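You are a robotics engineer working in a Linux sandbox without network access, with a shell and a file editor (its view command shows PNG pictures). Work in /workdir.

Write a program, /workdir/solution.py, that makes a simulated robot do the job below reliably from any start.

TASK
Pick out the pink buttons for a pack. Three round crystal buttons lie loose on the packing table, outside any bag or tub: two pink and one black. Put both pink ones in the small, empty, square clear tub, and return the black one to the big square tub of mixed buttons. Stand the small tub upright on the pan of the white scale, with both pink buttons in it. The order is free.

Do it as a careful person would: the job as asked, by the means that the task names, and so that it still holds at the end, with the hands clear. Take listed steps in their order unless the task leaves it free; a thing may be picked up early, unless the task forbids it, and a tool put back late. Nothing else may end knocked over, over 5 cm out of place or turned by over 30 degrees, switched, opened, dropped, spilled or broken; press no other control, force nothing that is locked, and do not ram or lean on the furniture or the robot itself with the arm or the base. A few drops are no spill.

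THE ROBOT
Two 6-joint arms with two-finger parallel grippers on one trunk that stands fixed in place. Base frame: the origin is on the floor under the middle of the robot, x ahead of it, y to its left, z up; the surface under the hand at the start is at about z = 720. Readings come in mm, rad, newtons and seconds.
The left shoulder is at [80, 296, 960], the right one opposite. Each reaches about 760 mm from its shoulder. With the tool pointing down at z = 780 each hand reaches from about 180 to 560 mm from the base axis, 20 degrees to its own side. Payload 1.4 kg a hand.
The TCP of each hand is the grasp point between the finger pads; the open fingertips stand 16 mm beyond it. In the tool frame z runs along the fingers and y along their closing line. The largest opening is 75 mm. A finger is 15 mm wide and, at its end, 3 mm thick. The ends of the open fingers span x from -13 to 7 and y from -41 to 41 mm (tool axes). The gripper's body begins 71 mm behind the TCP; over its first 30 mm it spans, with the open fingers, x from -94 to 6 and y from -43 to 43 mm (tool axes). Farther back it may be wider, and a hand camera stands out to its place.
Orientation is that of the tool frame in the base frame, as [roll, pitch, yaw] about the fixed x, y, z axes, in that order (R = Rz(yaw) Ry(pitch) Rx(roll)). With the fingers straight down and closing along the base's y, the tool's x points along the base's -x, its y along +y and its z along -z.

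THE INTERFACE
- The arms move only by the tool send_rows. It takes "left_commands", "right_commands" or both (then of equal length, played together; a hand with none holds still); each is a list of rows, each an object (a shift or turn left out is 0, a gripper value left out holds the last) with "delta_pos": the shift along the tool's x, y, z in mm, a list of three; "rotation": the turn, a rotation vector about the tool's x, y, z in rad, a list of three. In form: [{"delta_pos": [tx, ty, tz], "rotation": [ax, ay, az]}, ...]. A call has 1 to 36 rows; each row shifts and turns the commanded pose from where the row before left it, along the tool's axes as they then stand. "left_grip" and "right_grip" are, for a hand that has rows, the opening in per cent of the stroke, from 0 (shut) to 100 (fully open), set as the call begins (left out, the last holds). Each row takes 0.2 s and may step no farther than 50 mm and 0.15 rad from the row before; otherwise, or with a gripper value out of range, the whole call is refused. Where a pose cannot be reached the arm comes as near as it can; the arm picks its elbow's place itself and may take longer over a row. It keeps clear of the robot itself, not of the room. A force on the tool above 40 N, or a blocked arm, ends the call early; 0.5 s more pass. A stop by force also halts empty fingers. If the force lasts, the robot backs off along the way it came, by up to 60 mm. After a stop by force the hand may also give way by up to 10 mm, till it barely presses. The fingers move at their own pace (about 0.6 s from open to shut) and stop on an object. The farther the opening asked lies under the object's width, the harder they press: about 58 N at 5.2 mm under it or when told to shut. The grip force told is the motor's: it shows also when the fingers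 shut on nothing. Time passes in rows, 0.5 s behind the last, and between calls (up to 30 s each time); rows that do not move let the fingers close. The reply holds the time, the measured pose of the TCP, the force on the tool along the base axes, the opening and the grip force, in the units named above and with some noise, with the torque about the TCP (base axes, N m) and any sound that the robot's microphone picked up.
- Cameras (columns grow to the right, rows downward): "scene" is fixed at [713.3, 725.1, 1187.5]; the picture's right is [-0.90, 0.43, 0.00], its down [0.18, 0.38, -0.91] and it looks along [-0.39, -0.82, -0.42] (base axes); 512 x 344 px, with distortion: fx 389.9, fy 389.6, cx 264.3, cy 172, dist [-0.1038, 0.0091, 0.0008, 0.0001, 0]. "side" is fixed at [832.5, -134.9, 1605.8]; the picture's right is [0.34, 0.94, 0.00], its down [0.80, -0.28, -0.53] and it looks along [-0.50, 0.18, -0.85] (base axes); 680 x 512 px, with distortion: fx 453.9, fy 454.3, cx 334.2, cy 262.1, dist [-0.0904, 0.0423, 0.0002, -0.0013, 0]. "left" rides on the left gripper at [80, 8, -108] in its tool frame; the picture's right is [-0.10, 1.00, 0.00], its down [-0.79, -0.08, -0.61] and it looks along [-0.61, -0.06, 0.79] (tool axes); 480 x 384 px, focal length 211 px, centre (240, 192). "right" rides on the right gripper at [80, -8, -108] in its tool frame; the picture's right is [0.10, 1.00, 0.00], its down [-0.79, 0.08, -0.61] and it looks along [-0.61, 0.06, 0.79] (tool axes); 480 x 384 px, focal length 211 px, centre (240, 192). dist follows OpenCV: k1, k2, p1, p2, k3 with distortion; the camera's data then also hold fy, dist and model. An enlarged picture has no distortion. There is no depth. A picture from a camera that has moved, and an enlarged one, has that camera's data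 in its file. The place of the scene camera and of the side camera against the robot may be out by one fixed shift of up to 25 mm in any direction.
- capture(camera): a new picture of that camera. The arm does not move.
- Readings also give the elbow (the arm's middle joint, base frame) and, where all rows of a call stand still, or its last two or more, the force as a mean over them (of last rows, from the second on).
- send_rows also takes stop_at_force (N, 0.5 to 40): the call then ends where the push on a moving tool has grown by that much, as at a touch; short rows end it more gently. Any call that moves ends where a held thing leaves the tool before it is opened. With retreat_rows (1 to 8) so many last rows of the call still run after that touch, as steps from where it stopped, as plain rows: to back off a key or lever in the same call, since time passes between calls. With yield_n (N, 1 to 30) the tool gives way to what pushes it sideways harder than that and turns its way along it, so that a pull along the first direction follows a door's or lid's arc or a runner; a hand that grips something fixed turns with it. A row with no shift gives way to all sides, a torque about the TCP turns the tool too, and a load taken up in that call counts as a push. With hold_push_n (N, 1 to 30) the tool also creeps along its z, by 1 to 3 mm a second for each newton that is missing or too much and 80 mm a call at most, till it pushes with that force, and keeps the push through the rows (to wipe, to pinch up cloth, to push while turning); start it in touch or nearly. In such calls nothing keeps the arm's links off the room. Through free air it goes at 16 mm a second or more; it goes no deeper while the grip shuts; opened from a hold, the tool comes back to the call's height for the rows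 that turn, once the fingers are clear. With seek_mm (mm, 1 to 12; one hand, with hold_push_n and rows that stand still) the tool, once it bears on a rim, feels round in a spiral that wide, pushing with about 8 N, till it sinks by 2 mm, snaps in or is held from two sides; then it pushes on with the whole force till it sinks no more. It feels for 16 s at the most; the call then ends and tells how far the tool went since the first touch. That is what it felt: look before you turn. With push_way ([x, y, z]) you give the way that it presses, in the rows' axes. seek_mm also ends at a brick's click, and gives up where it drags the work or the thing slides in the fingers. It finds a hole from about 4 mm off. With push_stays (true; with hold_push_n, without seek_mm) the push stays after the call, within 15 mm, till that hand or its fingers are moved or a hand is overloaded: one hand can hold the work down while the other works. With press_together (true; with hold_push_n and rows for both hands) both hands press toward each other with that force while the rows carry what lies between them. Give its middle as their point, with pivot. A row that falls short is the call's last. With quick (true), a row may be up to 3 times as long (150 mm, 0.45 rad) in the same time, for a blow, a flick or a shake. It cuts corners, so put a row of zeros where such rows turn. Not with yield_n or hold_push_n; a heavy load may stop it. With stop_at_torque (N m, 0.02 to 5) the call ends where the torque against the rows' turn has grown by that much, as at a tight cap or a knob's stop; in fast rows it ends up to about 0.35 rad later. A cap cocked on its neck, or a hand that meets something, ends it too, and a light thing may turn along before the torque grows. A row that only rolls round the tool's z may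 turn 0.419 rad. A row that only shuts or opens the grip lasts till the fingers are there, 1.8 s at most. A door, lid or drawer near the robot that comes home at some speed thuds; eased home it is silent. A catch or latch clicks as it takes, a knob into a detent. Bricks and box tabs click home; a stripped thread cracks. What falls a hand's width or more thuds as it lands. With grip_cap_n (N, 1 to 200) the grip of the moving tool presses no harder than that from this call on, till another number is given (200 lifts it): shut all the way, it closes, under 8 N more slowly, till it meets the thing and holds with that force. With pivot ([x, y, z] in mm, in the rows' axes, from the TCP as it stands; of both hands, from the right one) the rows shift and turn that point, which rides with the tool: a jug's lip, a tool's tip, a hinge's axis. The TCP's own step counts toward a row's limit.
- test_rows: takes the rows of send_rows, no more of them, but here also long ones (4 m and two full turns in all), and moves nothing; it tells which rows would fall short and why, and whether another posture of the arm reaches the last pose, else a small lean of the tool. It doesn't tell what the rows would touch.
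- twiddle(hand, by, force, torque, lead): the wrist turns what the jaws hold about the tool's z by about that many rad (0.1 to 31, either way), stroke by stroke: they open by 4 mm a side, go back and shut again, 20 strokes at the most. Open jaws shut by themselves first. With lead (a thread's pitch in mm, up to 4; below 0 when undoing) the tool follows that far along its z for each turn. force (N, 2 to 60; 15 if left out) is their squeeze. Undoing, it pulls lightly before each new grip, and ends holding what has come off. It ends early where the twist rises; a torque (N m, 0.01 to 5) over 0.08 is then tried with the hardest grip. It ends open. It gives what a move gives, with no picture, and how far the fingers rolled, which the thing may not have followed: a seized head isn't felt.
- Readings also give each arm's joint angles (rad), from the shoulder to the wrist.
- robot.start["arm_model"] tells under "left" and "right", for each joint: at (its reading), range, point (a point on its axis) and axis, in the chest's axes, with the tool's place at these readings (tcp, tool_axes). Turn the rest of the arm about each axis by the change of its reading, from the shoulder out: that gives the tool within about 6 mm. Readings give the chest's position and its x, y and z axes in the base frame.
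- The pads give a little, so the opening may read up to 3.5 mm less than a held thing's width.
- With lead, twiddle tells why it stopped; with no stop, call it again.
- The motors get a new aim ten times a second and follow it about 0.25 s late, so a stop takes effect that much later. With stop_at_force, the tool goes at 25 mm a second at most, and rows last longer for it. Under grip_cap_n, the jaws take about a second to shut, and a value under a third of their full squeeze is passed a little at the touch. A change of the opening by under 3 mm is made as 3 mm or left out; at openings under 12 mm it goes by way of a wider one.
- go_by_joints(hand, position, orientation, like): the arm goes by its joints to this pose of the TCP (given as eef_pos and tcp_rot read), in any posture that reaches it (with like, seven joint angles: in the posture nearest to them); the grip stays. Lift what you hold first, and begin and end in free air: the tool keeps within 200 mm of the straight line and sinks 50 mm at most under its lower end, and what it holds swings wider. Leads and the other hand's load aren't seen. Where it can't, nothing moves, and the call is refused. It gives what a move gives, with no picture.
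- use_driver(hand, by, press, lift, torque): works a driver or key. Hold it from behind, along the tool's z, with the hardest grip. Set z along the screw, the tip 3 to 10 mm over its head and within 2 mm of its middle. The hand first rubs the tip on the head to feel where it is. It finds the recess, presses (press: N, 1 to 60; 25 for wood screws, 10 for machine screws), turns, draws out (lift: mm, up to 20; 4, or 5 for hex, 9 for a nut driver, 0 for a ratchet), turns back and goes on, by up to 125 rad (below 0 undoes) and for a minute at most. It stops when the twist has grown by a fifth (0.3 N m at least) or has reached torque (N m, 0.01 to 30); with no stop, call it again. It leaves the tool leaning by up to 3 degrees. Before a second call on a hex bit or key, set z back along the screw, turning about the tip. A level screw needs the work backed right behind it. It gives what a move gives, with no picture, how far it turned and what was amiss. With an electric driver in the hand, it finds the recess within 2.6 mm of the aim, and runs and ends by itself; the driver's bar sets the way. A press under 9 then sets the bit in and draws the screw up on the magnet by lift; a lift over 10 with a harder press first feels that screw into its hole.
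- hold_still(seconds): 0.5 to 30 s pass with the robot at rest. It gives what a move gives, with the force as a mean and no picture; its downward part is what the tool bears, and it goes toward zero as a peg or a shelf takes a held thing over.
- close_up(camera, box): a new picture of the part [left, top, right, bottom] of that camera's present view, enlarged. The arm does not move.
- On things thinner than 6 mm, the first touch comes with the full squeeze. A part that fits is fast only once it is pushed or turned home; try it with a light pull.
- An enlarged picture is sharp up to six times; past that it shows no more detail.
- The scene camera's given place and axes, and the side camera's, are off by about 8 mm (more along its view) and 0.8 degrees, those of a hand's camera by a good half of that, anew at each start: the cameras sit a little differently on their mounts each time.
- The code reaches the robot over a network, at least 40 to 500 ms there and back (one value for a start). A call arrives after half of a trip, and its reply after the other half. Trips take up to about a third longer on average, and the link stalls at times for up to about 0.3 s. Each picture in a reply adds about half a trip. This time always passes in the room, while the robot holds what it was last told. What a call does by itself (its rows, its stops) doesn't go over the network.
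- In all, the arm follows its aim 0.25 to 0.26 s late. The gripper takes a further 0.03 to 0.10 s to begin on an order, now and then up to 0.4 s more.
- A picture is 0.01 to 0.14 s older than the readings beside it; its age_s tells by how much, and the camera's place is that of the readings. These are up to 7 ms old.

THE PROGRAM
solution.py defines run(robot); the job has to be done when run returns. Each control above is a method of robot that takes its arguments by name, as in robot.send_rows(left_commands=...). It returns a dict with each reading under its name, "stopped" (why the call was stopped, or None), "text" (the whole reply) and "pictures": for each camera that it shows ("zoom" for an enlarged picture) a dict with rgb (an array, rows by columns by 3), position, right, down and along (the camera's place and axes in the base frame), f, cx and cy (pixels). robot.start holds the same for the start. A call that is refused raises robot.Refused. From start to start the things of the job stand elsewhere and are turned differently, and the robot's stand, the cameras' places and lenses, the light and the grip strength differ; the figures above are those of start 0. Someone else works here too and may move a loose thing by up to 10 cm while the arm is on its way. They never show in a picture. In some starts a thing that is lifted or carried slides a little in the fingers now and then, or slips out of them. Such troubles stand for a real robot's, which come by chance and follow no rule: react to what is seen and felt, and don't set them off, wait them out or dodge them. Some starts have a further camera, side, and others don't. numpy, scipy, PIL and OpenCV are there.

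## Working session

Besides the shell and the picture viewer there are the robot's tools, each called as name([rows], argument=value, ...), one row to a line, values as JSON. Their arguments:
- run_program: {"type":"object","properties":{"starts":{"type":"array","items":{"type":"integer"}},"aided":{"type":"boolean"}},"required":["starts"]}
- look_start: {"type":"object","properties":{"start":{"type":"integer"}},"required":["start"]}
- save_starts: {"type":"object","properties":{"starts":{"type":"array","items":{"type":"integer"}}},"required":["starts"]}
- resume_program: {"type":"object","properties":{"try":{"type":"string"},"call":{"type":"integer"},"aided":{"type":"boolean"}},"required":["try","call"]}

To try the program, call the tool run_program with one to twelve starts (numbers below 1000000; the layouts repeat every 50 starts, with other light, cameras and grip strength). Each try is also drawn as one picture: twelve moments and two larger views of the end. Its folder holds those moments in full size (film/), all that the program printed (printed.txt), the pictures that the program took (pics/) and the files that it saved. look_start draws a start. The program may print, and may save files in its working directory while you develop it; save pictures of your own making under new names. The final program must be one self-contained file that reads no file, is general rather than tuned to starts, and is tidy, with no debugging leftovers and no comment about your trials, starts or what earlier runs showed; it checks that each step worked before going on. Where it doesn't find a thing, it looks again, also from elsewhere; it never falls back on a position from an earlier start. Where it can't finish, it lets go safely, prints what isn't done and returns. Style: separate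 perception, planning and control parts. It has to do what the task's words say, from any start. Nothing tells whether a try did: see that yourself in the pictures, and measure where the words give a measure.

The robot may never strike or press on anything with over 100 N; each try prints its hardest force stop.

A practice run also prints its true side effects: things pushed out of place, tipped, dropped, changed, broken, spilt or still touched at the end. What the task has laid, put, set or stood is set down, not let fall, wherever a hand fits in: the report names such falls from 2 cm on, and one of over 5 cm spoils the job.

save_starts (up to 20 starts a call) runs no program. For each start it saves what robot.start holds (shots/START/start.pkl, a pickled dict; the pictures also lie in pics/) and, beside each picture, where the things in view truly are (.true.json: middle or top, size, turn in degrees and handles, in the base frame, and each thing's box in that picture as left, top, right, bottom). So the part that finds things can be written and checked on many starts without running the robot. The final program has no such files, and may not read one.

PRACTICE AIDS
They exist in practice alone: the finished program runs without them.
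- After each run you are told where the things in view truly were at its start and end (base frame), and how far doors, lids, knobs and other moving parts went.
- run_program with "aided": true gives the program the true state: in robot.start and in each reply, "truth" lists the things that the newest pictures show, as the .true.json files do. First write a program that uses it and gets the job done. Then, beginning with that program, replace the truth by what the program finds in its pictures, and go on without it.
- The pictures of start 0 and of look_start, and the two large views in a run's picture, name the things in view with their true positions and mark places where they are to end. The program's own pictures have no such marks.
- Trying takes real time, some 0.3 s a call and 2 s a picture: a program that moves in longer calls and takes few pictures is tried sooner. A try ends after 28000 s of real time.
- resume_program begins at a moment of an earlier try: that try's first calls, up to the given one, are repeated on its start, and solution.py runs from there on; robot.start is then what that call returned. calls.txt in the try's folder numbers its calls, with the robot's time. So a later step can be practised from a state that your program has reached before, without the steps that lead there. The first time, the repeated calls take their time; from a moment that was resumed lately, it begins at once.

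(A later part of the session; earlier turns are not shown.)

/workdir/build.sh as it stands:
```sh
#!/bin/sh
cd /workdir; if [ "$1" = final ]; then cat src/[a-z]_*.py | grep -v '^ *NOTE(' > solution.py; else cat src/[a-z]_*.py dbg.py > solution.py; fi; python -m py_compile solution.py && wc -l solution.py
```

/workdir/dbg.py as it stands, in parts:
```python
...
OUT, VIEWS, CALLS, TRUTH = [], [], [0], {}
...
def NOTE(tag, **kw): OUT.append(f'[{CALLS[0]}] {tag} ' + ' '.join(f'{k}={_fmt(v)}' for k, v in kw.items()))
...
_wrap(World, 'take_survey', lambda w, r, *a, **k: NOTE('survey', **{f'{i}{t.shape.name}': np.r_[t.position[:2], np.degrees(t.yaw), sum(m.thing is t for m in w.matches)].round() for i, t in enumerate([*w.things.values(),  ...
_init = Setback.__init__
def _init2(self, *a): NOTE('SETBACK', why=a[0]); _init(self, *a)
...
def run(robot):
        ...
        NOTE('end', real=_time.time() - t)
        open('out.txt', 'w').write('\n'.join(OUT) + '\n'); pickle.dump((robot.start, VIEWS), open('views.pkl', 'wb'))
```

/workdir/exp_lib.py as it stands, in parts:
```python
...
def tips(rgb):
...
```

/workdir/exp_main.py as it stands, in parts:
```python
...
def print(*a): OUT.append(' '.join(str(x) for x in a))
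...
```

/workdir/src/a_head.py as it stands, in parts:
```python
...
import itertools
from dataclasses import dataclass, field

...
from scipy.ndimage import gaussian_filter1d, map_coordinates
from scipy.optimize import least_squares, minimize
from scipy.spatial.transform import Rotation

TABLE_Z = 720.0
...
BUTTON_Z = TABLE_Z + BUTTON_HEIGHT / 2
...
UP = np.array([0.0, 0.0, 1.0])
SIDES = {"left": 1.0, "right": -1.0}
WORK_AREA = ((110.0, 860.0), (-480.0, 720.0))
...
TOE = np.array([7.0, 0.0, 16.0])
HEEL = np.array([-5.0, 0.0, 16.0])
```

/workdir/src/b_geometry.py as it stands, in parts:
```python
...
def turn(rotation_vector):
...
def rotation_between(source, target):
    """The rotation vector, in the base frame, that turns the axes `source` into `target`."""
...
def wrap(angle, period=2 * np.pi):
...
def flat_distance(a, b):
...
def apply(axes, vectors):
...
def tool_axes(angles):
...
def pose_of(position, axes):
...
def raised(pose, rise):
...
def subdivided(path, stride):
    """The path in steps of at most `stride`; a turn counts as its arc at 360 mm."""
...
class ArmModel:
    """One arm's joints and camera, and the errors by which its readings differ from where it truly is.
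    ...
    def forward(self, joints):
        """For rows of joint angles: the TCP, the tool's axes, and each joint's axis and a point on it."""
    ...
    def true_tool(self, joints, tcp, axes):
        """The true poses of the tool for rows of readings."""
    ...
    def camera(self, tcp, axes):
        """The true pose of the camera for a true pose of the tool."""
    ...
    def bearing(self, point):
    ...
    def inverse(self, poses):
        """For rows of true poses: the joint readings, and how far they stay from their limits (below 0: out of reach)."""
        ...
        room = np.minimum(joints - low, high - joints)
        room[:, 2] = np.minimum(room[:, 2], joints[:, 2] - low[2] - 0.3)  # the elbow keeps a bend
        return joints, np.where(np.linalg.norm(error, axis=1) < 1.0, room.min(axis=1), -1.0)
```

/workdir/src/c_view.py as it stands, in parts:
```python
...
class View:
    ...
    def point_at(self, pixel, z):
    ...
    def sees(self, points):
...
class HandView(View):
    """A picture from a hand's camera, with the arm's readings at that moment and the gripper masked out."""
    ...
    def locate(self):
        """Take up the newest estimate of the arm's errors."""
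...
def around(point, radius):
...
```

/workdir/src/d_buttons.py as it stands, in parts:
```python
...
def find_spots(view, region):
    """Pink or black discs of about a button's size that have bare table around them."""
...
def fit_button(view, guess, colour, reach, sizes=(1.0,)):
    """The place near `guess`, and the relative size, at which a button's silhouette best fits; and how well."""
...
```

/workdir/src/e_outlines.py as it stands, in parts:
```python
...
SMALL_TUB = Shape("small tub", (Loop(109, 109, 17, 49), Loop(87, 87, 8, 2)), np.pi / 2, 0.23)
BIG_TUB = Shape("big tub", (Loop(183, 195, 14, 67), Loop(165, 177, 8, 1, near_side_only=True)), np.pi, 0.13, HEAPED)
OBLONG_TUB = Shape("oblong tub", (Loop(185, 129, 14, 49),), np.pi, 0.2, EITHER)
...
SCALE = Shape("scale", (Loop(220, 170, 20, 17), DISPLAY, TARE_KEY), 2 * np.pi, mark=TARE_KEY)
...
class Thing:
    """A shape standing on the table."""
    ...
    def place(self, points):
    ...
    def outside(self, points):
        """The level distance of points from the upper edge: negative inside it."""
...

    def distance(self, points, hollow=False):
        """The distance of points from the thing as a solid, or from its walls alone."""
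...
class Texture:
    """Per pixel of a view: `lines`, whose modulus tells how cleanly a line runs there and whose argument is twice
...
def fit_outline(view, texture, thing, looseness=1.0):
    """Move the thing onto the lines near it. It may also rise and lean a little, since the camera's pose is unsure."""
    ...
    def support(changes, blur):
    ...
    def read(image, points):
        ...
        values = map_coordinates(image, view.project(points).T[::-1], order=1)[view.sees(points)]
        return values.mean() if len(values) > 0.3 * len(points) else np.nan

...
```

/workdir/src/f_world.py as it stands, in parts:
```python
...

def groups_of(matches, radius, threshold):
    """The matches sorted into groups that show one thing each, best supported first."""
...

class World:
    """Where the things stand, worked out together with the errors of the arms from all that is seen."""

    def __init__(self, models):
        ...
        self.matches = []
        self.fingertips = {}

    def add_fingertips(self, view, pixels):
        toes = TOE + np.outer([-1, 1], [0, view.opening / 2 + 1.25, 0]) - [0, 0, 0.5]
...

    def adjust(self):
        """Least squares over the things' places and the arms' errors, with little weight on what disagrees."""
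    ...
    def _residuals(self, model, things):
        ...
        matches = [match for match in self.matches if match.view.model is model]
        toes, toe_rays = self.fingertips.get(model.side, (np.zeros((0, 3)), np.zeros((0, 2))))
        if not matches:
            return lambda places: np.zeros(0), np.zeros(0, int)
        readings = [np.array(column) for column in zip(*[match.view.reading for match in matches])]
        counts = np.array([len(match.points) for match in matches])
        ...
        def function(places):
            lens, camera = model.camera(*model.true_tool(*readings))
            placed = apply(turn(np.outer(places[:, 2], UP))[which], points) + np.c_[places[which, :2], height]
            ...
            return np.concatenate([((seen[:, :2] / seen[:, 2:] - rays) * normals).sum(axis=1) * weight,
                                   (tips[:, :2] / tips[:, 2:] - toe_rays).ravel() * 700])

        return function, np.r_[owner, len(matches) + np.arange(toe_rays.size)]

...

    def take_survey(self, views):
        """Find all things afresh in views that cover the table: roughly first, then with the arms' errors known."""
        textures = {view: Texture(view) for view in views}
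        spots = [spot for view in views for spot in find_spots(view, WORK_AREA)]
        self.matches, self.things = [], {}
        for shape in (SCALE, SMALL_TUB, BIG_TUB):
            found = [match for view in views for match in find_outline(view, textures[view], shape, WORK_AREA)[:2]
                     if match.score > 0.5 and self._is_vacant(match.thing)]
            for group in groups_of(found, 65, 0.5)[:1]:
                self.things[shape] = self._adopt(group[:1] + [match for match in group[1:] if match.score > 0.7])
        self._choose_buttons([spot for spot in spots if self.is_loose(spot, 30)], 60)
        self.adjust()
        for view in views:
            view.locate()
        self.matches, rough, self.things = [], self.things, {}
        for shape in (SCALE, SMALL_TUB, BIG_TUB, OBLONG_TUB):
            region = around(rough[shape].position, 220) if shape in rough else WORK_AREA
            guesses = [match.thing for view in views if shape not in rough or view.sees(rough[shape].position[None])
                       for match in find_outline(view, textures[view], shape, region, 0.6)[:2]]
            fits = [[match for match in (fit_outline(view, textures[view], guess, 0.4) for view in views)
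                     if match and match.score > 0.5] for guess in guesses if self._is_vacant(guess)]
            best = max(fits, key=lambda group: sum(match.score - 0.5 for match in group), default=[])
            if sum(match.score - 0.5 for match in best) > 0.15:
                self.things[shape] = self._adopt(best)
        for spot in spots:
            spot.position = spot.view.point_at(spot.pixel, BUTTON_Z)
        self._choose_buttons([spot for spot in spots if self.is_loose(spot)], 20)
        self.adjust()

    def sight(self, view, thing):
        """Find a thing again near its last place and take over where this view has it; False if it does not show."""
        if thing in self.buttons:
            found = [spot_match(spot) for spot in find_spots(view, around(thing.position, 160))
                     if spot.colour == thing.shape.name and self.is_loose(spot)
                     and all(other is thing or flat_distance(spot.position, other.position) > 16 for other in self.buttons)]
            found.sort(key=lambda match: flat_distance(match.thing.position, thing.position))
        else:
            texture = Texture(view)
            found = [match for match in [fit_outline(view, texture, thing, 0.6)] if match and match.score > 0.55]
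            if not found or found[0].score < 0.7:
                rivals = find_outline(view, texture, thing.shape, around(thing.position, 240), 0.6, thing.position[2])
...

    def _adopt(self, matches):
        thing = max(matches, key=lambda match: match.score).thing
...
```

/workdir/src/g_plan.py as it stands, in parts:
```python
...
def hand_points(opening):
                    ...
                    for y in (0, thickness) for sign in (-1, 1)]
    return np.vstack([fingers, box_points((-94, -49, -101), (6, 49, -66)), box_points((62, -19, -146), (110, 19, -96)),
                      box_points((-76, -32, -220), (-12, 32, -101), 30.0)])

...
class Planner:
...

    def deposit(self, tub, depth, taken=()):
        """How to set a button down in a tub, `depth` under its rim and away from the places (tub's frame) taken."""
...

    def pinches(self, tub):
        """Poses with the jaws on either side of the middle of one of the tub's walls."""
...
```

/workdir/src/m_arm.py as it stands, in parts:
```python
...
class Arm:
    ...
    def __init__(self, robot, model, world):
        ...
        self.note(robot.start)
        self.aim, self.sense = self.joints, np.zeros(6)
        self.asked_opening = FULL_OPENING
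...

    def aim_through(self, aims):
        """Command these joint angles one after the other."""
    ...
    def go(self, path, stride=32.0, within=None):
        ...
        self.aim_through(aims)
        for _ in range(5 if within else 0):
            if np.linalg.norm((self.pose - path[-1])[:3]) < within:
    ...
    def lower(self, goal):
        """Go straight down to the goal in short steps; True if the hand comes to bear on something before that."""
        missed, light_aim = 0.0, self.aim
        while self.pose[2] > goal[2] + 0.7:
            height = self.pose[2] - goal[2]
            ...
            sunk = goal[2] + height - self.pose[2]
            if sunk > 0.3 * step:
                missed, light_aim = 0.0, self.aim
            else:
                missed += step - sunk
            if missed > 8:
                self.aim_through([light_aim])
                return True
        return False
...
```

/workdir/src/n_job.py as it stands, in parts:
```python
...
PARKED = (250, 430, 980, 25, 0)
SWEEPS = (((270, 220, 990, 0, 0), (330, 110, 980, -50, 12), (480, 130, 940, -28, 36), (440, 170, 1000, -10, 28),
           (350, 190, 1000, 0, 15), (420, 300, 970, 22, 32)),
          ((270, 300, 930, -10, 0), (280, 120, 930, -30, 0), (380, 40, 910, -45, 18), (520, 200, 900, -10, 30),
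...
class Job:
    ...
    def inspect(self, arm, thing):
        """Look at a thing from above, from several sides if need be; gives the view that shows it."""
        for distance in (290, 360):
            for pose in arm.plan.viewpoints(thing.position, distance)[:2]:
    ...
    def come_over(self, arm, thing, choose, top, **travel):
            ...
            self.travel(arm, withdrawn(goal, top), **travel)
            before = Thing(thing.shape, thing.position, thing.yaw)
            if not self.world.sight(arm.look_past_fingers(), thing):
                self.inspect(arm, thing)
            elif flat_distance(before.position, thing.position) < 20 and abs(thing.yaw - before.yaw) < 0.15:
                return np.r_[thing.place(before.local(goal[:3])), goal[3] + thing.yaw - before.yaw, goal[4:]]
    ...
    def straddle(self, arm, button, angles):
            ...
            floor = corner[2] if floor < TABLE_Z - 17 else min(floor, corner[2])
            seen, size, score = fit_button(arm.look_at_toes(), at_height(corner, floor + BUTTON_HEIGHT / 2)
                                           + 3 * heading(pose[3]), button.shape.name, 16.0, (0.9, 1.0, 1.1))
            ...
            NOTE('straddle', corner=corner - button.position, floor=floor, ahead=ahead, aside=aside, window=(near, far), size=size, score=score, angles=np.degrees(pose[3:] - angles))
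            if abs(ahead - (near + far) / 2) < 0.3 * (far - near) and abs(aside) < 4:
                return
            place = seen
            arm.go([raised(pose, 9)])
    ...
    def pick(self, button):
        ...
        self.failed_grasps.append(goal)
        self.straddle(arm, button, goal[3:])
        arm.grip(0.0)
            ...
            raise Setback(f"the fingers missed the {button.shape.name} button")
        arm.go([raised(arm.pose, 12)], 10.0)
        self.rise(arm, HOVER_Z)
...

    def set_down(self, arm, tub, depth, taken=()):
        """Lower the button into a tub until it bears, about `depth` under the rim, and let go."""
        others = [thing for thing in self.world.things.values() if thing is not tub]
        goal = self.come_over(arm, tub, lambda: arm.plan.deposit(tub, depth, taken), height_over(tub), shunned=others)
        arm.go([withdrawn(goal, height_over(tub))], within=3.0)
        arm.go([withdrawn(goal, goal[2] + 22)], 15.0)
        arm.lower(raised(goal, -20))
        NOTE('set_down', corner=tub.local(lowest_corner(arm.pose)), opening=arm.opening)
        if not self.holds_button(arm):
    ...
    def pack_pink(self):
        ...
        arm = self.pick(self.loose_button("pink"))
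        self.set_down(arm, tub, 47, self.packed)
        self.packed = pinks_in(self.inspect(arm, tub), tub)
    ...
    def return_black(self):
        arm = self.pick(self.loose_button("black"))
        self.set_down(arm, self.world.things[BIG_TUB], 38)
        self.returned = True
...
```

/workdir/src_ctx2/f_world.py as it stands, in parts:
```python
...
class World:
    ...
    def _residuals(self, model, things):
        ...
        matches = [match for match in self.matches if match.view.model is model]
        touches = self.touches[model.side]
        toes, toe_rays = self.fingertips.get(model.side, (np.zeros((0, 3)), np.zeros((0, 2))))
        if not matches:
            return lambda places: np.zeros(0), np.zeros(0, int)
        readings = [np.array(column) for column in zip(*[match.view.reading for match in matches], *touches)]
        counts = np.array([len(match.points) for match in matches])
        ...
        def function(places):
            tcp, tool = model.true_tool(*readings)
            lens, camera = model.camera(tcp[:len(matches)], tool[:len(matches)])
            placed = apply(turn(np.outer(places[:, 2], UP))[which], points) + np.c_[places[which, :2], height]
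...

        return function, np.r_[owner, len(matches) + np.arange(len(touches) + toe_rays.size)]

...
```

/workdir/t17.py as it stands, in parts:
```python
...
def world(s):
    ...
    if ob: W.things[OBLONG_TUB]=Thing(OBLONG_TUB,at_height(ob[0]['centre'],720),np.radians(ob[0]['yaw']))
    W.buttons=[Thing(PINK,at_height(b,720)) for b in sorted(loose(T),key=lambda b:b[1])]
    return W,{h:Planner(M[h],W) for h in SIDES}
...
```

```bash
cd /workdir && cat > t20.py <<'E'
from sv import *
st,L=logged(11,0); pic=L[0]['picture']
def cover(entries):
    X,Y=np.arange(150,760,40),np.arange(520,-460,-40); P=np.array([(x,y,722.) for x in X for y in Y]); n=np.zeros(len(P),int)
    for h in SIDES:
        m=ArmModel(st,h)
        for e in entries:
            p=mirrored(e,h); j,mg=m.inverse(p[None])
            if h=='left': print(e,j[0].round(2).tolist(),mg.round(2))
            lens,cam=m.camera(p[:3],tool_axes(p[3:]))
            v=HandView(dict(pic,position=lens,right=cam[:,0],down=cam[:,1],along=cam[:,2]),m,j[0],75.)
            ok=np.all([v.sees(P+d) for d in([20,0,0],[-20,0,0],[0,20,0],[0,-20,0])],0)&(np.linalg.norm(P-lens,axis=1)<620)
            n+=ok
    print('y=520..-440'); [print(x,''.join(map(str,r))) for x,r in zip(X,n.reshape(len(X),-1))]
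cover(SWEEPS[0])
cover(((270,220,990,0,0),(330,110,980,-50,12),(350,170,1000,-8,15),(480,130,940,-28,36),(430,220,980,0,26),(370,300,960,22,24),(290,310,980,0,9)))
cover(SWEEPS[1])
E
python t20.py
```

```text
(270, 220, 990, 0, 0) [0.3, -0.02, 1.81, 1.36, 1.57, 0.3] [0.2]
(330, 110, 980, -50, 12) [0.62, 0.2, 1.59, 1.15, 1.52, -0.25] [0.4]
(480, 130, 940, -28, 36) [0.37, 0.31, 1.7, 0.5, 1.5, -0.1] [1.]
(440, 170, 1000, -10, 28) [0.35, 0.22, 1.53, 0.91, 1.65, 0.15] [0.6]
(350, 190, 1000, 0, 15) [0.36, 0.08, 1.65, 1.17, 1.66, 0.35] [0.4]
(420, 300, 970, 22, 32) [0.06, 0.02, 1.89, 0.72, 1.8, 0.38] [0.8]
y=520..-440
150 0000001111111212111110000
190 0000012222234443222221000
230 1111112222344444322221111
270 1111111223344444332211111
310 1111111233455455433211111
350 1111222234566666643222211
390 2222212235656665653221222
430 3322112356777677665321122
470 3332232455777877655423223
510 2222235677788888677653222
550 2222345677897679877654322
590 2333335678886658887653333
630 2333324677887478877642233
670 2233234667776667776643233
710 2222234555666666655543222
750 1222233455567676555433222
(270, 220, 990, 0, 0) [0.3, -0.02, 1.81, 1.36, 1.57, 0.3] [0.2]
(330, 110, 980, -50, 12) [0.62, 0.2, 1.59, 1.15, 1.52, -0.25] [0.4]
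(350, 170, 1000, -8, 15) [0.42, 0.1, 1.62, 1.16, 1.64, 0.27] [0.4]
(480, 130, 940, -28, 36) [0.37, 0.31, 1.7, 0.5, 1.5, -0.1] [1.]
(430, 220, 980, 0, 26) [0.23, 0.16, 1.67, 0.87, 1.67, 0.21] [0.7]
(370, 300, 960, 22, 24) [0.04, -0.05, 1.96, 0.84, 1.74, 0.39] [0.7]
(290, 310, 980, 0, 9) [-0.04, -0.14, 1.94, 1.18, 1.56, -0.04] [0.3]
y=520..-440
150 0000001111111212111110000
190 0000012222234443222221000
230 1111112223455455432221111
270 2222222334565656443322222
310 2222222345678887654322222
350 3332222356688888765322223
390 3334435456878887865453443
430 3444334678889898787643344
470 3443355776810910910867755334
510 443345666681011101010766665433
550 4333445567898689876555433
590 2333345578887668887554333
630 2333334567777677776543333
670 1233344567778687776544333
710 2222332465666666656423322
750 1222232355556465555323222
(270, 300, 930, -10, 0) [0.03, -0.05, 2.07, 1.12, 1.57, -0.14] [0.4]
(280, 120, 930, -30, 0) [0.66, 0.23, 1.77, 1.14, 1.57, 0.14] [0.4]
(380, 40, 910, -45, 18) [0.68, 0.44, 1.56, 0.83, 1.54, -0.1] [0.7]
(520, 200, 900, -10, 30) [0.22, 0.49, 1.57, 0.56, 1.59, 0.04] [1.]
(420, 230, 910, -15, 12) [0.19, 0.36, 1.66, 0.91, 1.56, -0.07] [0.6]
(400, 360, 920, 10, 20) [-0.17, 0.15, 1.9, 0.74, 1.57, -0.0] [0.8]
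y=520..-440
150 0000001112233233221110000
190 0001122222333433322212110
230 0012222244444444444222221
270 1111222333455455433322211
310 1111123333345654333332111
350 1111223333445654432332211
390 2222235443455455434453222
430 2221333333554445533333312
470 2222333344544444543333322
510 1222333334556665543333322
550 1222334345655555654343322
590 0123442345654445654324432
630 1133421234445654444212433
670 1233321234445654443212333
710 1222111223333433332211122
750 2111111123333233332111111
```

```bash
cd /workdir && python - <<'E'
p='src/b_geometry.py'; s=open(p).read()
s=s.replace("joints[:, 2] - low[2] - 0.3)","joints[:, 2] - low[2] - 0.48)")
open(p,'w').write(s)

p='src/e_outlines.py'; s=open(p).read()
s=s.replace("return values.mean() if len(values)","return np.median(values) if len(values)")
s=s.replace('''    def distance(self, points, hollow=False):''','''    def stands_like(self, other, radius, angle):
        turned = wrap(self.yaw - other.yaw, self.shape.period if self.shape.mark else np.pi / 2)
        return self.shape is other.shape and flat_distance(self.position, other.position) < radius and abs(turned) < angle

    def distance(self, points, hollow=False):''')
open(p,'w').write(s)

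p='src/a_head.py'; s=open(p).read()
s=s.replace("from dataclasses import dataclass, field","from dataclasses import dataclass, replace").replace("from scipy.optimize import least_squares, minimize\n","")
open(p,'w').write(s)

p='src/f_world.py'; s=open(p).read()
a=s.index("def groups_of"); b=s.index("class World")
s=s[:a]+'''def support(group):
    return sum(match.score - 0.5 for match in group)


def groups_of(matches, radius):
    """The matches sorted into groups that show one thing each, once per view; the best supported come first."""
    def members(seed):
        return list({match.view: match for match in left if match.thing.stands_like(seed.thing, radius, 0.25)}.values())

    groups, left = [], sorted(matches, key=lambda match: match.score)
    while left:
        groups.append(max(map(members, left[::-1]), key=support))
        left = [match for match in left if match not in groups[-1]]
    return groups


'''+s[b:]
s=s.replace("        self.fingertips = {}\n","        self.fingertips = {}\n        self.touches = {side: [] for side in models}\n").replace("from all that is seen","from all that is seen and felt")
s=s.replace('''    def adjust(self):''','''    def add_touch(self, view):
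        """Count a view that was taken with the fingers' ends on the table."""
        self.touches[view.model.side].append(view.reading)
        self.adjust()

    def adjust(self):''')
s=s.replace("zip(*[match.view.reading for match in matches])","zip(*[match.view.reading for match in matches], *touches)").replace("        toes, toe_rays =","        touches = self.touches[model.side]\n        toes, toe_rays =")
s=s.replace('''            lens, camera = model.camera(*model.true_tool(*readings))''','''            tcp, tool = model.true_tool(*readings)
            lens, camera = model.camera(tcp[:len(matches)], tool[:len(matches)])''')
s=s.replace('''                                   (tips[:, :2]''','''                                   (tcp[:, 2] + np.minimum(tool @ TOE, tool @ HEEL)[:, 2] - TABLE_Z)[len(matches):],
                                   (tips[:, :2]''').replace("np.arange(toe_rays.size)","np.arange(len(touches) + toe_rays.size)")
a=s.index("    def take_survey"); b=s.index("    def _adopt")
s=s[:a]+'''    def take_survey(self, views):
        """Find all things afresh in views that cover the table, ever more strictly as the arms' errors become known."""
        textures = {view: Texture(view) for view in views}
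        spots = [spot for view in views for spot in find_spots(view, WORK_AREA)]
        self.things = {}
        for looseness, radius, search in ((1.0, 65, True), (0.7, 45, True), (0.5, 30, False), (0.4, 25, False)):
            known, self.things, self.matches = self.things, {}, []
            for view in views:
                view.locate()
            for shape in (SCALE, SMALL_TUB, BIG_TUB) + ((OBLONG_TUB,) if known else ()):
                found = [fit_outline(view, textures[view], known[shape], looseness) for view in views if shape in known]
                found += [match for view in views if search
                          for match in find_outline(view, textures[view], shape, WORK_AREA, looseness)[:2]]
                groups = groups_of([match for match in found if match and match.score > 0.55
                                    and all(other.outside(match.thing.position) > 40 for other in self.things.values())], radius)
                if groups and support(groups[0]) > 0.15:
                    self.things[shape] = self._adopt(groups[0])
            for spot in spots:
                spot.position = spot.view.point_at(spot.pixel, BUTTON_Z)
            groups = groups_of([spot_match(spot) for spot in spots if self.is_loose(spot, radius - 30)], radius)
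            self.buttons = [self._adopt(group) for colour, count in (("pink", 2), ("black", 1))
                            for group in [group for group in groups if group[0].thing.shape.name == colour][:count]]
            self.adjust()

    def sight(self, view, thing):
        """Find a thing again near its last place, and learn from it; False if it does not show."""
        match = self._seek(view, thing)
        if match is None:
            return False
        self._attach(match, thing)
        self.adjust()
        view.locate()
        now = (self._seek(view, thing) or match).thing
        if not now.stands_like(thing, 5, 0.08):
            former = replace(thing)
            for earlier in self.matches[:-1]:
                earlier.thing = former if earlier.thing is thing else earlier.thing
            thing.position = now.position
            thing.yaw += wrap(now.yaw - thing.yaw, thing.shape.period if thing.shape.mark else np.pi / 2)
        return True

    def _seek(self, view, thing):
        if thing in self.buttons:
            found = [spot_match(spot) for spot in find_spots(view, around(thing.position, 160))
                     if spot.colour == thing.shape.name and self.is_loose(spot)
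                     and all(other is thing or flat_distance(spot.position, other.position) > 16 for other in self.buttons)]
            return min(found, key=lambda match: flat_distance(match.thing.position, thing.position), default=None)
        texture = Texture(view)
        found = [match for match in [fit_outline(view, texture, thing, 0.6)] if match and match.score > 0.55]
        if not found or found[0].score < 0.7:
            rivals = find_outline(view, texture, thing.shape, around(thing.position, 240), 0.6, thing.position[2])
            found += [match for match in rivals if match.score > 0.62]
        return max(found, key=lambda match: match.score, default=None)

'''+s[b:]
open(p,'w').write(s)

p='src/g_plan.py'; s=open(p).read()
s=s.replace("box_points((62, -19, -146), (110, 19, -96)),\n","box_points((62, -19, -146), (110, 19, -96)),\n                      box_points((-12, -10, -146), (62, 10, -116)),")
a=s.index("    def deposit"); b=s.index("    def pinches")
s=s[:a]+'''    def deposit(self, tub, taken=()):
        """How to set a button down in a tub, as deep as the hand fits and away from the places (tub's frame) taken."""
        span = np.linspace(-1, 1, 5) * (tub.shape.loops[0].width / 2 - 32)
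        angles = self.angles_toward(tub.position, (-20, 6, 15, 24, 33, 42), 22)
        for height in (6, 20, 34):
            spots = np.repeat(combinations(span, span, [height]), len(angles), axis=0)
            goals = button_grasp(tub.place(spots), np.tile(angles, (len(span) ** 2, 1)))
            cost = self.rate(goals, height_over(tub), hand_points(BUTTON_OPENING)[::2], entering=tub)
            cost += np.abs(goals[:, 4] - 0.1) / 0.4 + (spots[:, :2] ** 2).sum(axis=1) / span[-1] ** 2 / 2
            for spot in taken:
                cost += 4 * (np.linalg.norm((spots - spot)[:, :2], axis=1) < 21)
            if cost.min() < 12:
                break
        return cost.min() + height / 3, goals[cost.argmin()]

'''+s[b:]
open(p,'w').write(s)

p='src/m_arm.py'; s=open(p).read()
s=s.replace("self.aim, self.sense = self.joints, np.zeros(6)","self.aimed_axes, self.sense = self.reading[1], np.zeros(6)")
a=s.index("    def aim_through"); b=s.index("        for _ in range(5 if within")
s=s[:a]+'''    def shift(self, poses):
        """Shift and turn the commanded pose as these poses do, of which the first is where the joints now put the tool."""
        poses[:, 3] = np.unwrap(poses[:, 3])
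        poses = subdivided(poses, 45.0)
        lag = rotation_between(self.reading[1], self.aimed_axes)
        swing = turn(np.outer(self.model.bearing(poses) - self.model.bearing(poses[0]), UP))
        axes = tool_axes(poses[:, 3:])
        axes = turn(swing @ lag) @ axes @ axes[0].T @ self.reading[1]
        into_tool = axes[:-1].transpose(0, 2, 1)
        shifts, turns = apply(into_tool, np.diff(poses[:, :3], axis=0)), Rotation.from_matrix(into_tool @ axes[1:])
        self.aimed_axes = axes[-1]
        self.send([{"delta_pos": shift.tolist(), "rotation": rotation.tolist()}
                   for shift, rotation in zip(shifts, turns.as_rotvec())])

    def go(self, path, stride=32.0, within=None):
        """Go through the poses and, if asked, correct until the last is met that closely."""
        joints = self.model.inverse(subdivided([self.pose, *path], stride))[0]
        aims, sense = [self.joints], self.sense
        for goal, step in zip(joints[1:], np.diff(joints, axis=0)):
            self.sense = np.where(np.abs(step) > 0.0015, np.sign(step), self.sense)
            aims.append(self.joints + goal - joints[0] + (self.sense - sense) * self.SLACK / 2)
        self.shift(np.array([pose_of(*tool) for tool in zip(*self.model.forward(np.array(aims))[:2])]))
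'''+s[b:]
s=s.replace("        missed, light_aim = 0.0, self.aim\n        while","        missed = 0.0\n        while")
s=s.replace('''            if sunk > 0.3 * step:
                missed, light_aim = 0.0, self.aim
            else:
                missed += step - sunk
            if missed > 8:
                self.aim_through([light_aim])
''','''            missed = 0.0 if sunk > 0.3 * step else missed + step - sunk
            if missed > 8:
                self.shift(raised(pose_of(*self.reading), np.array([0.0, missed])))
''')
open(p,'w').write(s)

p='src/n_job.py'; s=open(p).read()
s=s.replace('''((270, 220, 990, 0, 0), (330, 110, 980, -50, 12), (480, 130, 940, -28, 36), (440, 170, 1000, -10, 28),
           (350, 190, 1000, 0, 15), (420, 300, 970, 22, 32)),''','''((290, 310, 980, 0, 9), (270, 220, 990, 0, 0), (290, 130, 970, -85, 14), (350, 130, 990, -25, 15),
           (480, 130, 940, -28, 36), (420, 150, 970, 25, 24), (380, 300, 960, 12, 24)),''')
s=s.replace("for distance in (290, 360):","for distance in np.array([240, 320]) + 0.6 * thing.shape.loops[0].length:")
s=s.replace('''            seen, size, score = fit_button(arm.look_at_toes(),''','''            view = arm.look_at_toes()
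            seen, size, score = fit_button(view,''').replace('''abs(aside) < 4:
                return
''','''abs(aside) < 4:
                return view
''').replace("        self.straddle(arm, button, goal[3:])","        view = self.straddle(arm, button, goal[3:])").replace('''        arm.go([raised(arm.pose, 12)], 10.0)''','''        self.world.add_touch(view)
        arm.go([raised(arm.pose, 12)], 10.0)''')
s=s.replace("def set_down(self, arm, tub, depth, taken=()):","def set_down(self, arm, tub, taken=()):").replace("until it bears, about `depth` under the rim, and let go","until it bears, and let go").replace("deposit(tub, depth, taken)","deposit(tub, taken)").replace("arm, tub, 47, self.packed","arm, tub, self.packed").replace("[BIG_TUB], 38)","[BIG_TUB])").replace("arm.lower(raised(goal, -20))\n        NOTE('set_down'","arm.lower(raised(goal, -14))\n        NOTE('set_down'")
s=s.replace('''flat_distance(before.position, thing.position) < 20 and abs(thing.yaw - before.yaw) < 0.15''','''thing.stands_like(before, 20, 0.15)''').replace("Thing(thing.shape, thing.position, thing.yaw)","replace(thing)")
open(p,'w').write(s)

p='dbg.py'; s=open(p).read()
s=s.replace("_init = Setback","TIPS = {}\n_wrap(World, 'add_fingertips', lambda w, r, view, pixels: TIPS.update({view.model.side: (view.number, pixels)}))\n_init = Setback").replace("(robot.start, VIEWS)","(dict(robot.start, tips=TIPS), VIEWS)")
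open(p,'w').write(s)
E
cat > t20b.py <<'E'
exec(open('t20.py').read().split('cover(SWEEPS[0])')[0]); cover(SWEEPS[0])
v=mkview(st,L[31]); t=Texture(v); th=Thing(SMALL_TUB,*L[31]['things']['small tub']); print(fit_outline(v,t,th,.6).score)
E
python t20b.py; OMP_NUM_THREADS=1 python - <<'E' 2>&1 | tail -12
import re,subprocess
s=open('t17.py').read().replace(",46)",")").replace(",40)",")"); open('t17.py','w').write(s)
print(subprocess.run('python t17.py 13 22 27 31 32 33 36 37',shell=True,capture_output=True,text=True).stdout)
E
```

```text
(290, 310, 980, 0, 9) [-0.04, -0.14, 1.94, 1.18, 1.56, -0.04] [0.3]
(270, 220, 990, 0, 0) [0.3, -0.02, 1.81, 1.36, 1.57, 0.3] [0.2]
(290, 130, 970, -85, 14) [0.64, 0.01, 1.83, 1.13, 1.39, -0.83] [0.4]
(350, 130, 990, -25, 15) [0.53, 0.17, 1.59, 1.12, 1.59, 0.09] [0.4]
(480, 130, 940, -28, 36) [0.37, 0.31, 1.7, 0.5, 1.5, -0.1] [1.]
(420, 150, 970, 25, 24) [0.45, 0.31, 1.51, 1.05, 1.89, 0.84] [0.5]
(380, 300, 960, 12, 24) [0.02, -0.03, 1.94, 0.82, 1.66, 0.21] [0.7]
y=520..-440
150 0000000001122223110000000
190 0000011111244444211111000
230 1111111124666466642111111
270 2222233335667876653333222
310 2222233345678887654333222
350 2233233346788888764333233
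390 4444434456768886765443444
430 4444336777888888777763344
470 4443456665798889756665434
510 3323455654681112109645655432
550 3223444445791010109754445432
590 22233444569101010109865444332
630 2122334555691010109655543322
670 0122345554669896645554322
710 0012344545556865554444321
750 0012244344554445544343221
0.7415430103002858
```

```bash
cd /workdir && OMP_NUM_THREADS=1 python t17.py 13 22 27 31 32 33 36 37 2>&1 | tail -12; ./build.sh
```

```text
NameError: name 'PINK' is not defined
"""

The above exception was the direct cause of the following exception:

Traceback (most recent call last):
  File "/workdir/t17.py", line 28, in <module>
    for o in p.imap(one,[int(a) for a in sys.argv[1:]] or range(40)): print(o)
             ~~~~~~^^^^^^^^^^^^^^^^^^^^^^^^^^^^^^^^^^^^^^^^^^^^^^^^^
NameError: name 'PINK' is not defined
1381 solution.py
```

```bash
cd /workdir && sed -i "s/Thing(PINK,/Thing(BUTTONS['pink'],/" t17.py; OMP_NUM_THREADS=1 python t17.py 13 22 27 31 32 33 36 37 2>&1 | tail -12; wc -l src/*
```

```text
13 |l 0.5    0   8 |l 2.8   10  23 |l 0.4    0   8 || l 2.5   -4   6 r 2.7   23   6 B 5.6   21  33 T 3.5  -56   0 5s
22 |r 0.0    0   8 |l 1.3    0  13 |l 3.7    0  33 || l 3.4   -1  15 r 3.3   -1  15 B23.0   18  42 T 4.0  -37   0 4s
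27 |r 0.0    0   8 |l 9.5  -10  43 |l 0.4   10   8 || l 2.5   21   6 r 3.5   -1  15 B 4.0    1  24 T 3.9  -22   8 5s
31 |r 0.1    0   8 |l 2.9  -40  33 |l 0.4    0   8 || l 2.4   22   6 r 3.4   -1  15 B 4.4   -3  15 T 3.2  -39   0 5s
32 |r 6.5  -39 -28 |l 0.1  -10   8 |l 0.0    0   8 || l 2.4   -0   6 r 2.7   -1   6 B 3.4    1  15 T 2.2  -11   0 6s
33 |r 3.2    0 -28 |l 4.6   90 -20 |l 1.7  -10  13 || l 3.2  -50   6 r 3.9    1   6 B 2.9   -2   6 T 3.0    9   8 5s
36 |r 0.2    0   8 |l 4.8  -30  38 |l 0.3    0   8 || l 2.4  -24   6 r 2.8  -22   6 B 5.2   23  33 T 3.0   -5   0 5s
37 |r 0.0    0   8 |l 3.7    0  33 |l 0.3    0   8 || l 2.6   -2   6 r 2.8   -1   6 B12.8   20  42 T 3.6  -20   0 5s
   25 src/a_head.py
  154 src/b_geometry.py
  112 src/c_view.py
  124 src/d_buttons.py
  226 src/e_outlines.py
  178 src/f_world.py
  168 src/g_plan.py
  107 src/m_arm.py
  224 src/n_job.py
 1318 total
```

run_program(starts=[0,2,36,33], aided=true)

```text
start 0: the program ran to its end; ended at 298 s after 231 calls; force stops 0; side effects: none; picture: runs/012_start0/film.png
truly, at the start (base frame, mm): crystal button middle [464.0, 252.0, 723.0], turned -145.0 degrees; small tub middle [290.0, 104.0, 745.0], turned -99.0 degrees; crystal button middle [312.0, -59.0, 723.0], turned -150.0 degrees; button scale pan top [578.0, -180.0, 738.0], turned -90.0 degrees; crystal button middle [608.0, 242.0, 723.0], turned 158.0 degrees; square tub middle [545.0, 80.0, 754.0], turned 7.0 degrees; button scale tare button middle [474.0, -235.0, 739.0], slid to -0.0 (shut 0.0, open 2.0); lilac crystal button middle [653.0, 287.0, 723.0], turned -6.0 degrees; button scale middle [560.0, -180.0, 729.0], turned -90.0 degrees; lilac crystal button middle [664.0, 261.0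, 723.0], turned 26.0 degrees; lilac crystal button middle [666.0, 280.0, 723.0], turned 4.0 degrees; lilac crystal button middle [584.0, 474.0, 729.0], turned 42.0 degrees; lilac crystal button middle [575.0, 484.0, 728.0], turned 84.0 degrees; lilac crystal button middle [667.0, 296.0, 723.0], turned -76.0 degrees; lilac crystal button middle [678.0, 268.0, 723.0], turned 86.0 degrees; lilac crystal button middle [574.0, 499.0, 728.0], turned 55.0 degrees
truly, at the end (base frame, mm): crystal button middle [590.0, -169.0, 745.0], turned 167.0 degrees; small tub middle [583.0, -180.0, 763.0], turned -117.0 degrees; crystal button middle [571.0, -185.0, 745.0], turned -149.0 degrees; button scale pan top [578.0, -180.0, 738.0], turned -90.0 degrees; crystal button middle [503.0, 106.0, 729.0], turned 127.0 degrees; square tub middle [545.0, 80.0, 754.0], turned 7.0 degrees; button scale tare button middle [474.0, -235.0, 739.0], slid to -0.0 (shut 0.0, open 2.0); lilac crystal button middle [575.0, 484.0, 728.0], turned 84.0 degrees; lilac crystal button middle [574.0, 499.0, 728.0], turned 55.0 degrees; lilac crystal button middle [584.0, 474.0, 729.0], turned 42.0 degrees; crystal button middle [573.0, 534.0, 727.0], turned -24.0 degrees; lilac crystal button middle [589.0, 487.0, 729.0], turned -66.0 degrees; lilac crystal button middle [588.0, 500.0, 730.0], turned 84.0 degrees; crystal button middle [574.0, 549.0, 727.0], turned -37.0 degrees; narrow zip bag of seven lilac buttons middle [604.0, 488.0, 735.0], its own corners [[557.0, 511.0, 730.0], [560.0, 459.0, 729.0], [653.0, 464.0, 738.0], [649.0, 517.0, 739.0]], 100% lying open; lilac crystal button middle [601.0, 495.0, 732.0], turned -43.0 degrees
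truly, parts that move: button scale tare button slides from 0 (shut) to 2 (open) mm: -0 at the start, -0 to -0 on the way, -0 at the end

start 2: the program ran to its end; ended at 281 s after 222 calls; force stops 0; side effects: none; picture: runs/012_start2/film.png
truly, at the start (base frame, mm): crystal button middle [390.0, 339.0, 723.0], turned -144.0 degrees; small tub middle [273.0, 132.0, 745.0], turned -147.0 degrees; crystal button middle [403.0, -29.0, 723.0], turned 7.0 degrees; button scale pan top [528.0, -180.0, 738.0], turned -90.0 degrees; crystal button middle [567.0, 340.0, 723.0], turned 36.0 degrees; square tub middle [613.0, 64.0, 754.0], turned -178.0 degrees; button scale tare button middle [424.0, -235.0, 739.0], slid to -0.0 (shut 0.0, open 2.0); button scale middle [510.0, -180.0, 729.0], turned -90.0 degrees; lilac crystal button middle [534.0, 474.0, 729.0], turned 42.0 degrees; lilac crystal button middle [525.0, 484.0, 728.0], turned 84.0 degrees; lilac crystal button middle [603.0, 287.0, 723.0], turned -6.0 degrees; lilac crystal button middle [524.0, 499.0, 728.0], turned 55.0 degrees; lilac crystal button middle [548.0, 476.0, 732.0], turned -13.0 degrees; lilac crystal button middle [539.0, 487.0, 729.0], turned -66.0 degrees; lilac crystal button middle [614.0, 261.0, 723.0], turned 26.0 degrees; lilac crystal button middle [616.0, 280.0, 723.0], turned 4.0 degrees
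truly, at the end (base frame, mm): crystal button middle [541.0, -149.0, 745.0], turned 105.0 degrees; small tub middle [525.0, -176.0, 763.0], turned 174.0 degrees; crystal button middle [507.0, -161.0, 745.0], turned -5.0 degrees; button scale pan top [528.0, -180.0, 738.0], turned -90.0 degrees; crystal button middle [579.0, 97.0, 728.0], turned 14.0 degrees; square tub middle [613.0, 64.0, 754.0], turned -178.0 degrees; button scale tare button middle [424.0, -235.0, 739.0], slid to -0.0 (shut 0.0, open 2.0); lilac crystal button middle [525.0, 484.0, 728.0], turned 84.0 degrees; lilac crystal button middle [524.0, 499.0, 728.0], turned 55.0 degrees; lilac crystal button middle [534.0, 474.0, 729.0], turned 42.0 degrees; lilac crystal button middle [539.0, 487.0, 729.0], turned -66.0 degrees; lilac crystal button middle [548.0, 476.0, 732.0], turned -13.0 degrees; narrow zip bag of seven lilac buttons middle [554.0, 488.0, 735.0], its own corners [[507.0, 511.0, 730.0], [510.0, 459.0, 729.0], [603.0, 464.0, 738.0], [599.0, 517.0, 739.0]], 100% lying open; narrow zip bag of lilac buttons and one blue middle [558.0, 488.0, 727.0], its own corners [[606.0, 464.0, 729.0], [603.0, 517.0, 729.0], [510.0, 512.0, 726.0], [513.0, 459.0, 725.0]], 100% lying open; narrow zip bag of eight lilac buttons middle [550.0, 542.0, 734.0], its own corners [[597.0, 518.0, 728.0], [594.0, 571.0, 729.0], [502.0, 566.0, 738.0], [505.0, 513.0, 737.0]], 100% lying open; oblong tub middle [552.0, 542.0, 745.0], turned -87.0 degrees
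truly, parts that move: button scale tare button slides from 0 (shut) to 2 (open) mm: -0 at the start, -0 to -0 on the way, -0 at the end

start 36: the program ran to its end; ended at 344 s after 227 calls; force stops 0; side effects: none; picture: runs/012_start36/film.png
truly, at the start (base frame, mm): crystal button middle [501.0, 304.0, 723.0], turned -20.0 degrees; small tub middle [328.0, 79.0, 745.0], turned 43.0 degrees; crystal button middle [407.0, -60.0, 723.0], turned -134.0 degrees; button scale pan top [578.0, -180.0, 738.0], turned -90.0 degrees; crystal button middle [679.0, 216.0, 723.0], turned -129.0 degrees; square tub middle [656.0, 69.0, 754.0], turned 168.0 degrees; button scale tare button middle [474.0, -235.0, 739.0], slid to -0.0 (shut 0.0, open 2.0); button scale middle [560.0, -180.0, 729.0], turned -90.0 degrees; lilac crystal button middle [574.0, 499.0, 728.0], turned 55.0 degrees; lilac crystal button middle [575.0, 484.0, 728.0], turned 84.0 degrees
truly, at the end (base frame, mm): crystal button middle [602.0, -154.0, 745.0], turned -142.0 degrees; small tub middle [583.0, -176.0, 763.0], turned -27.0 degrees; crystal button middle [583.0, -141.0, 745.0], turned 159.0 degrees; button scale pan top [578.0, -180.0, 738.0], turned -90.0 degrees; crystal button middle [685.0, 208.0, 723.0], turned -154.0 degrees; square tub middle [656.0, 69.0, 754.0], turned 168.0 degrees; button scale tare button middle [474.0, -235.0, 739.0], slid to -0.0 (shut 0.0, open 2.0); lilac crystal button middle [575.0, 484.0, 728.0], turned 84.0 degrees; lilac crystal button middle [574.0, 499.0, 728.0], turned 55.0 degrees; lilac crystal button middle [584.0, 474.0, 729.0], turned 42.0 degrees; lilac crystal button middle [589.0, 487.0, 729.0], turned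 -66.0 degrees; lilac crystal button middle [598.0, 476.0, 732.0], turned -13.0 degrees; narrow zip bag of seven lilac buttons middle [604.0, 488.0, 735.0], its own corners [[557.0, 511.0, 730.0], [560.0, 459.0, 729.0], [653.0, 464.0, 738.0], [649.0, 517.0, 739.0]], 100% lying open; lilac crystal button middle [607.0, 481.0, 727.0], turned -59.0 degrees; narrow zip bag of eight lilac buttons middle [600.0, 542.0, 734.0], its own corners [[647.0, 518.0, 728.0], [644.0, 571.0, 729.0], [552.0, 566.0, 738.0], [555.0, 513.0, 737.0]], 100% lying open; narrow zip bag of lilac buttons and one blue middle [608.0, 488.0, 727.0], its own corners [[656.0, 464.0, 729.0], [653.0, 517.0, 729.0], [560.0, 512.0, 726.0], [563.0, 459.0, 725.0]], 100% lying open
truly, parts that move: button scale tare button slides from 0 (shut) to 2 (open) mm: -0 at the start, -0 to -0 on the way, -0 at the end
the fingers missed the black button

start 33: the program ran to its end; ended at 334 s after 239 calls; force stops 0; side effects: none; picture: runs/012_start33/film.png
truly, at the start (base frame, mm): crystal button middle [524.0, 200.0, 723.0], turned 5.0 degrees; small tub middle [217.0, 163.0, 745.0], turned -106.0 degrees; crystal button middle [201.0, -122.0, 723.0], turned -132.0 degrees; button scale pan top [478.0, -180.0, 738.0], turned -90.0 degrees; crystal button middle [579.0, 223.0, 723.0], turned 34.0 degrees; square tub middle [550.0, 69.0, 754.0], turned -7.0 degrees; button scale tare button middle [374.0, -235.0, 739.0], slid to -0.0 (shut 0.0, open 2.0); button scale middle [460.0, -180.0, 729.0], turned -90.0 degrees; lilac crystal button middle [553.0, 287.0, 723.0], turned -6.0 degrees; lilac crystal button middle [564.0, 261.0, 723.0], turned 26.0 degrees; lilac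 crystal button middle [566.0, 280.0, 723.0], turned 4.0 degrees; lilac crystal button middle [567.0, 296.0, 723.0], turned -76.0 degrees; lilac crystal button middle [578.0, 268.0, 723.0], turned 86.0 degrees; small zip bag middle [584.0, 287.0, 724.0], its own corners [[532.0, 296.0, 725.0], [556.0, 242.0, 725.0], [637.0, 277.0, 722.0], [612.0, 332.0, 721.0]], 100% lying open; lilac crystal button middle [581.0, 301.0, 723.0], turned -36.0 degrees; lilac crystal button middle [586.0, 287.0, 723.0], turned -86.0 degrees
truly, at the end (base frame, mm): crystal button middle [487.0, -196.0, 745.0], turned 139.0 degrees; small tub middle [480.0, -175.0, 763.0], turned -174.0 degrees; crystal button middle [486.0, -155.0, 745.0], turned 26.0 degrees; button scale pan top [478.0, -180.0, 738.0], turned -90.0 degrees; crystal button middle [518.0, 104.0, 731.0], turned -151.0 degrees; square tub middle [550.0, 69.0, 754.0], turned -7.0 degrees; lilac crystal button middle [475.0, 484.0, 728.0], turned 84.0 degrees; button scale tare button middle [374.0, -235.0, 739.0], slid to -0.0 (shut 0.0, open 2.0); lilac crystal button middle [474.0, 499.0, 728.0], turned 55.0 degrees; lilac crystal button middle [488.0, 500.0, 730.0], turned 84.0 degrees; narrow zip bag of seven lilac buttons middle [504.0, 488.0, 735.0], its own corners [[457.0, 511.0, 730.0], [460.0, 459.0, 729.0], [553.0, 464.0, 738.0], [549.0, 517.0, 739.0]], 100% lying open; lilac crystal button middle [501.0, 495.0, 732.0], turned -43.0 degrees; narrow zip bag of lilac buttons and one blue middle [508.0, 488.0, 727.0], its own corners [[556.0, 464.0, 729.0], [553.0, 517.0, 729.0], [460.0, 512.0, 726.0], [463.0, 459.0, 725.0]], 100% lying open; narrow zip bag of eight lilac buttons middle [500.0, 542.0, 734.0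], its own corners [[547.0, 518.0, 728.0], [544.0, 571.0, 729.0], [452.0, 566.0, 738.0], [455.0, 513.0, 737.0]], 100% lying open; lilac crystal button middle [499.0, 544.0, 733.0], turned -33.0 degrees; lilac crystal button middle [472.0, 584.0, 728.0], turned -72.0 degrees
truly, parts that move: button scale tare button slides from 0 (shut) to 2 (open) mm: -0 at the start, -0 to -0 on the way, -0 at the end
```

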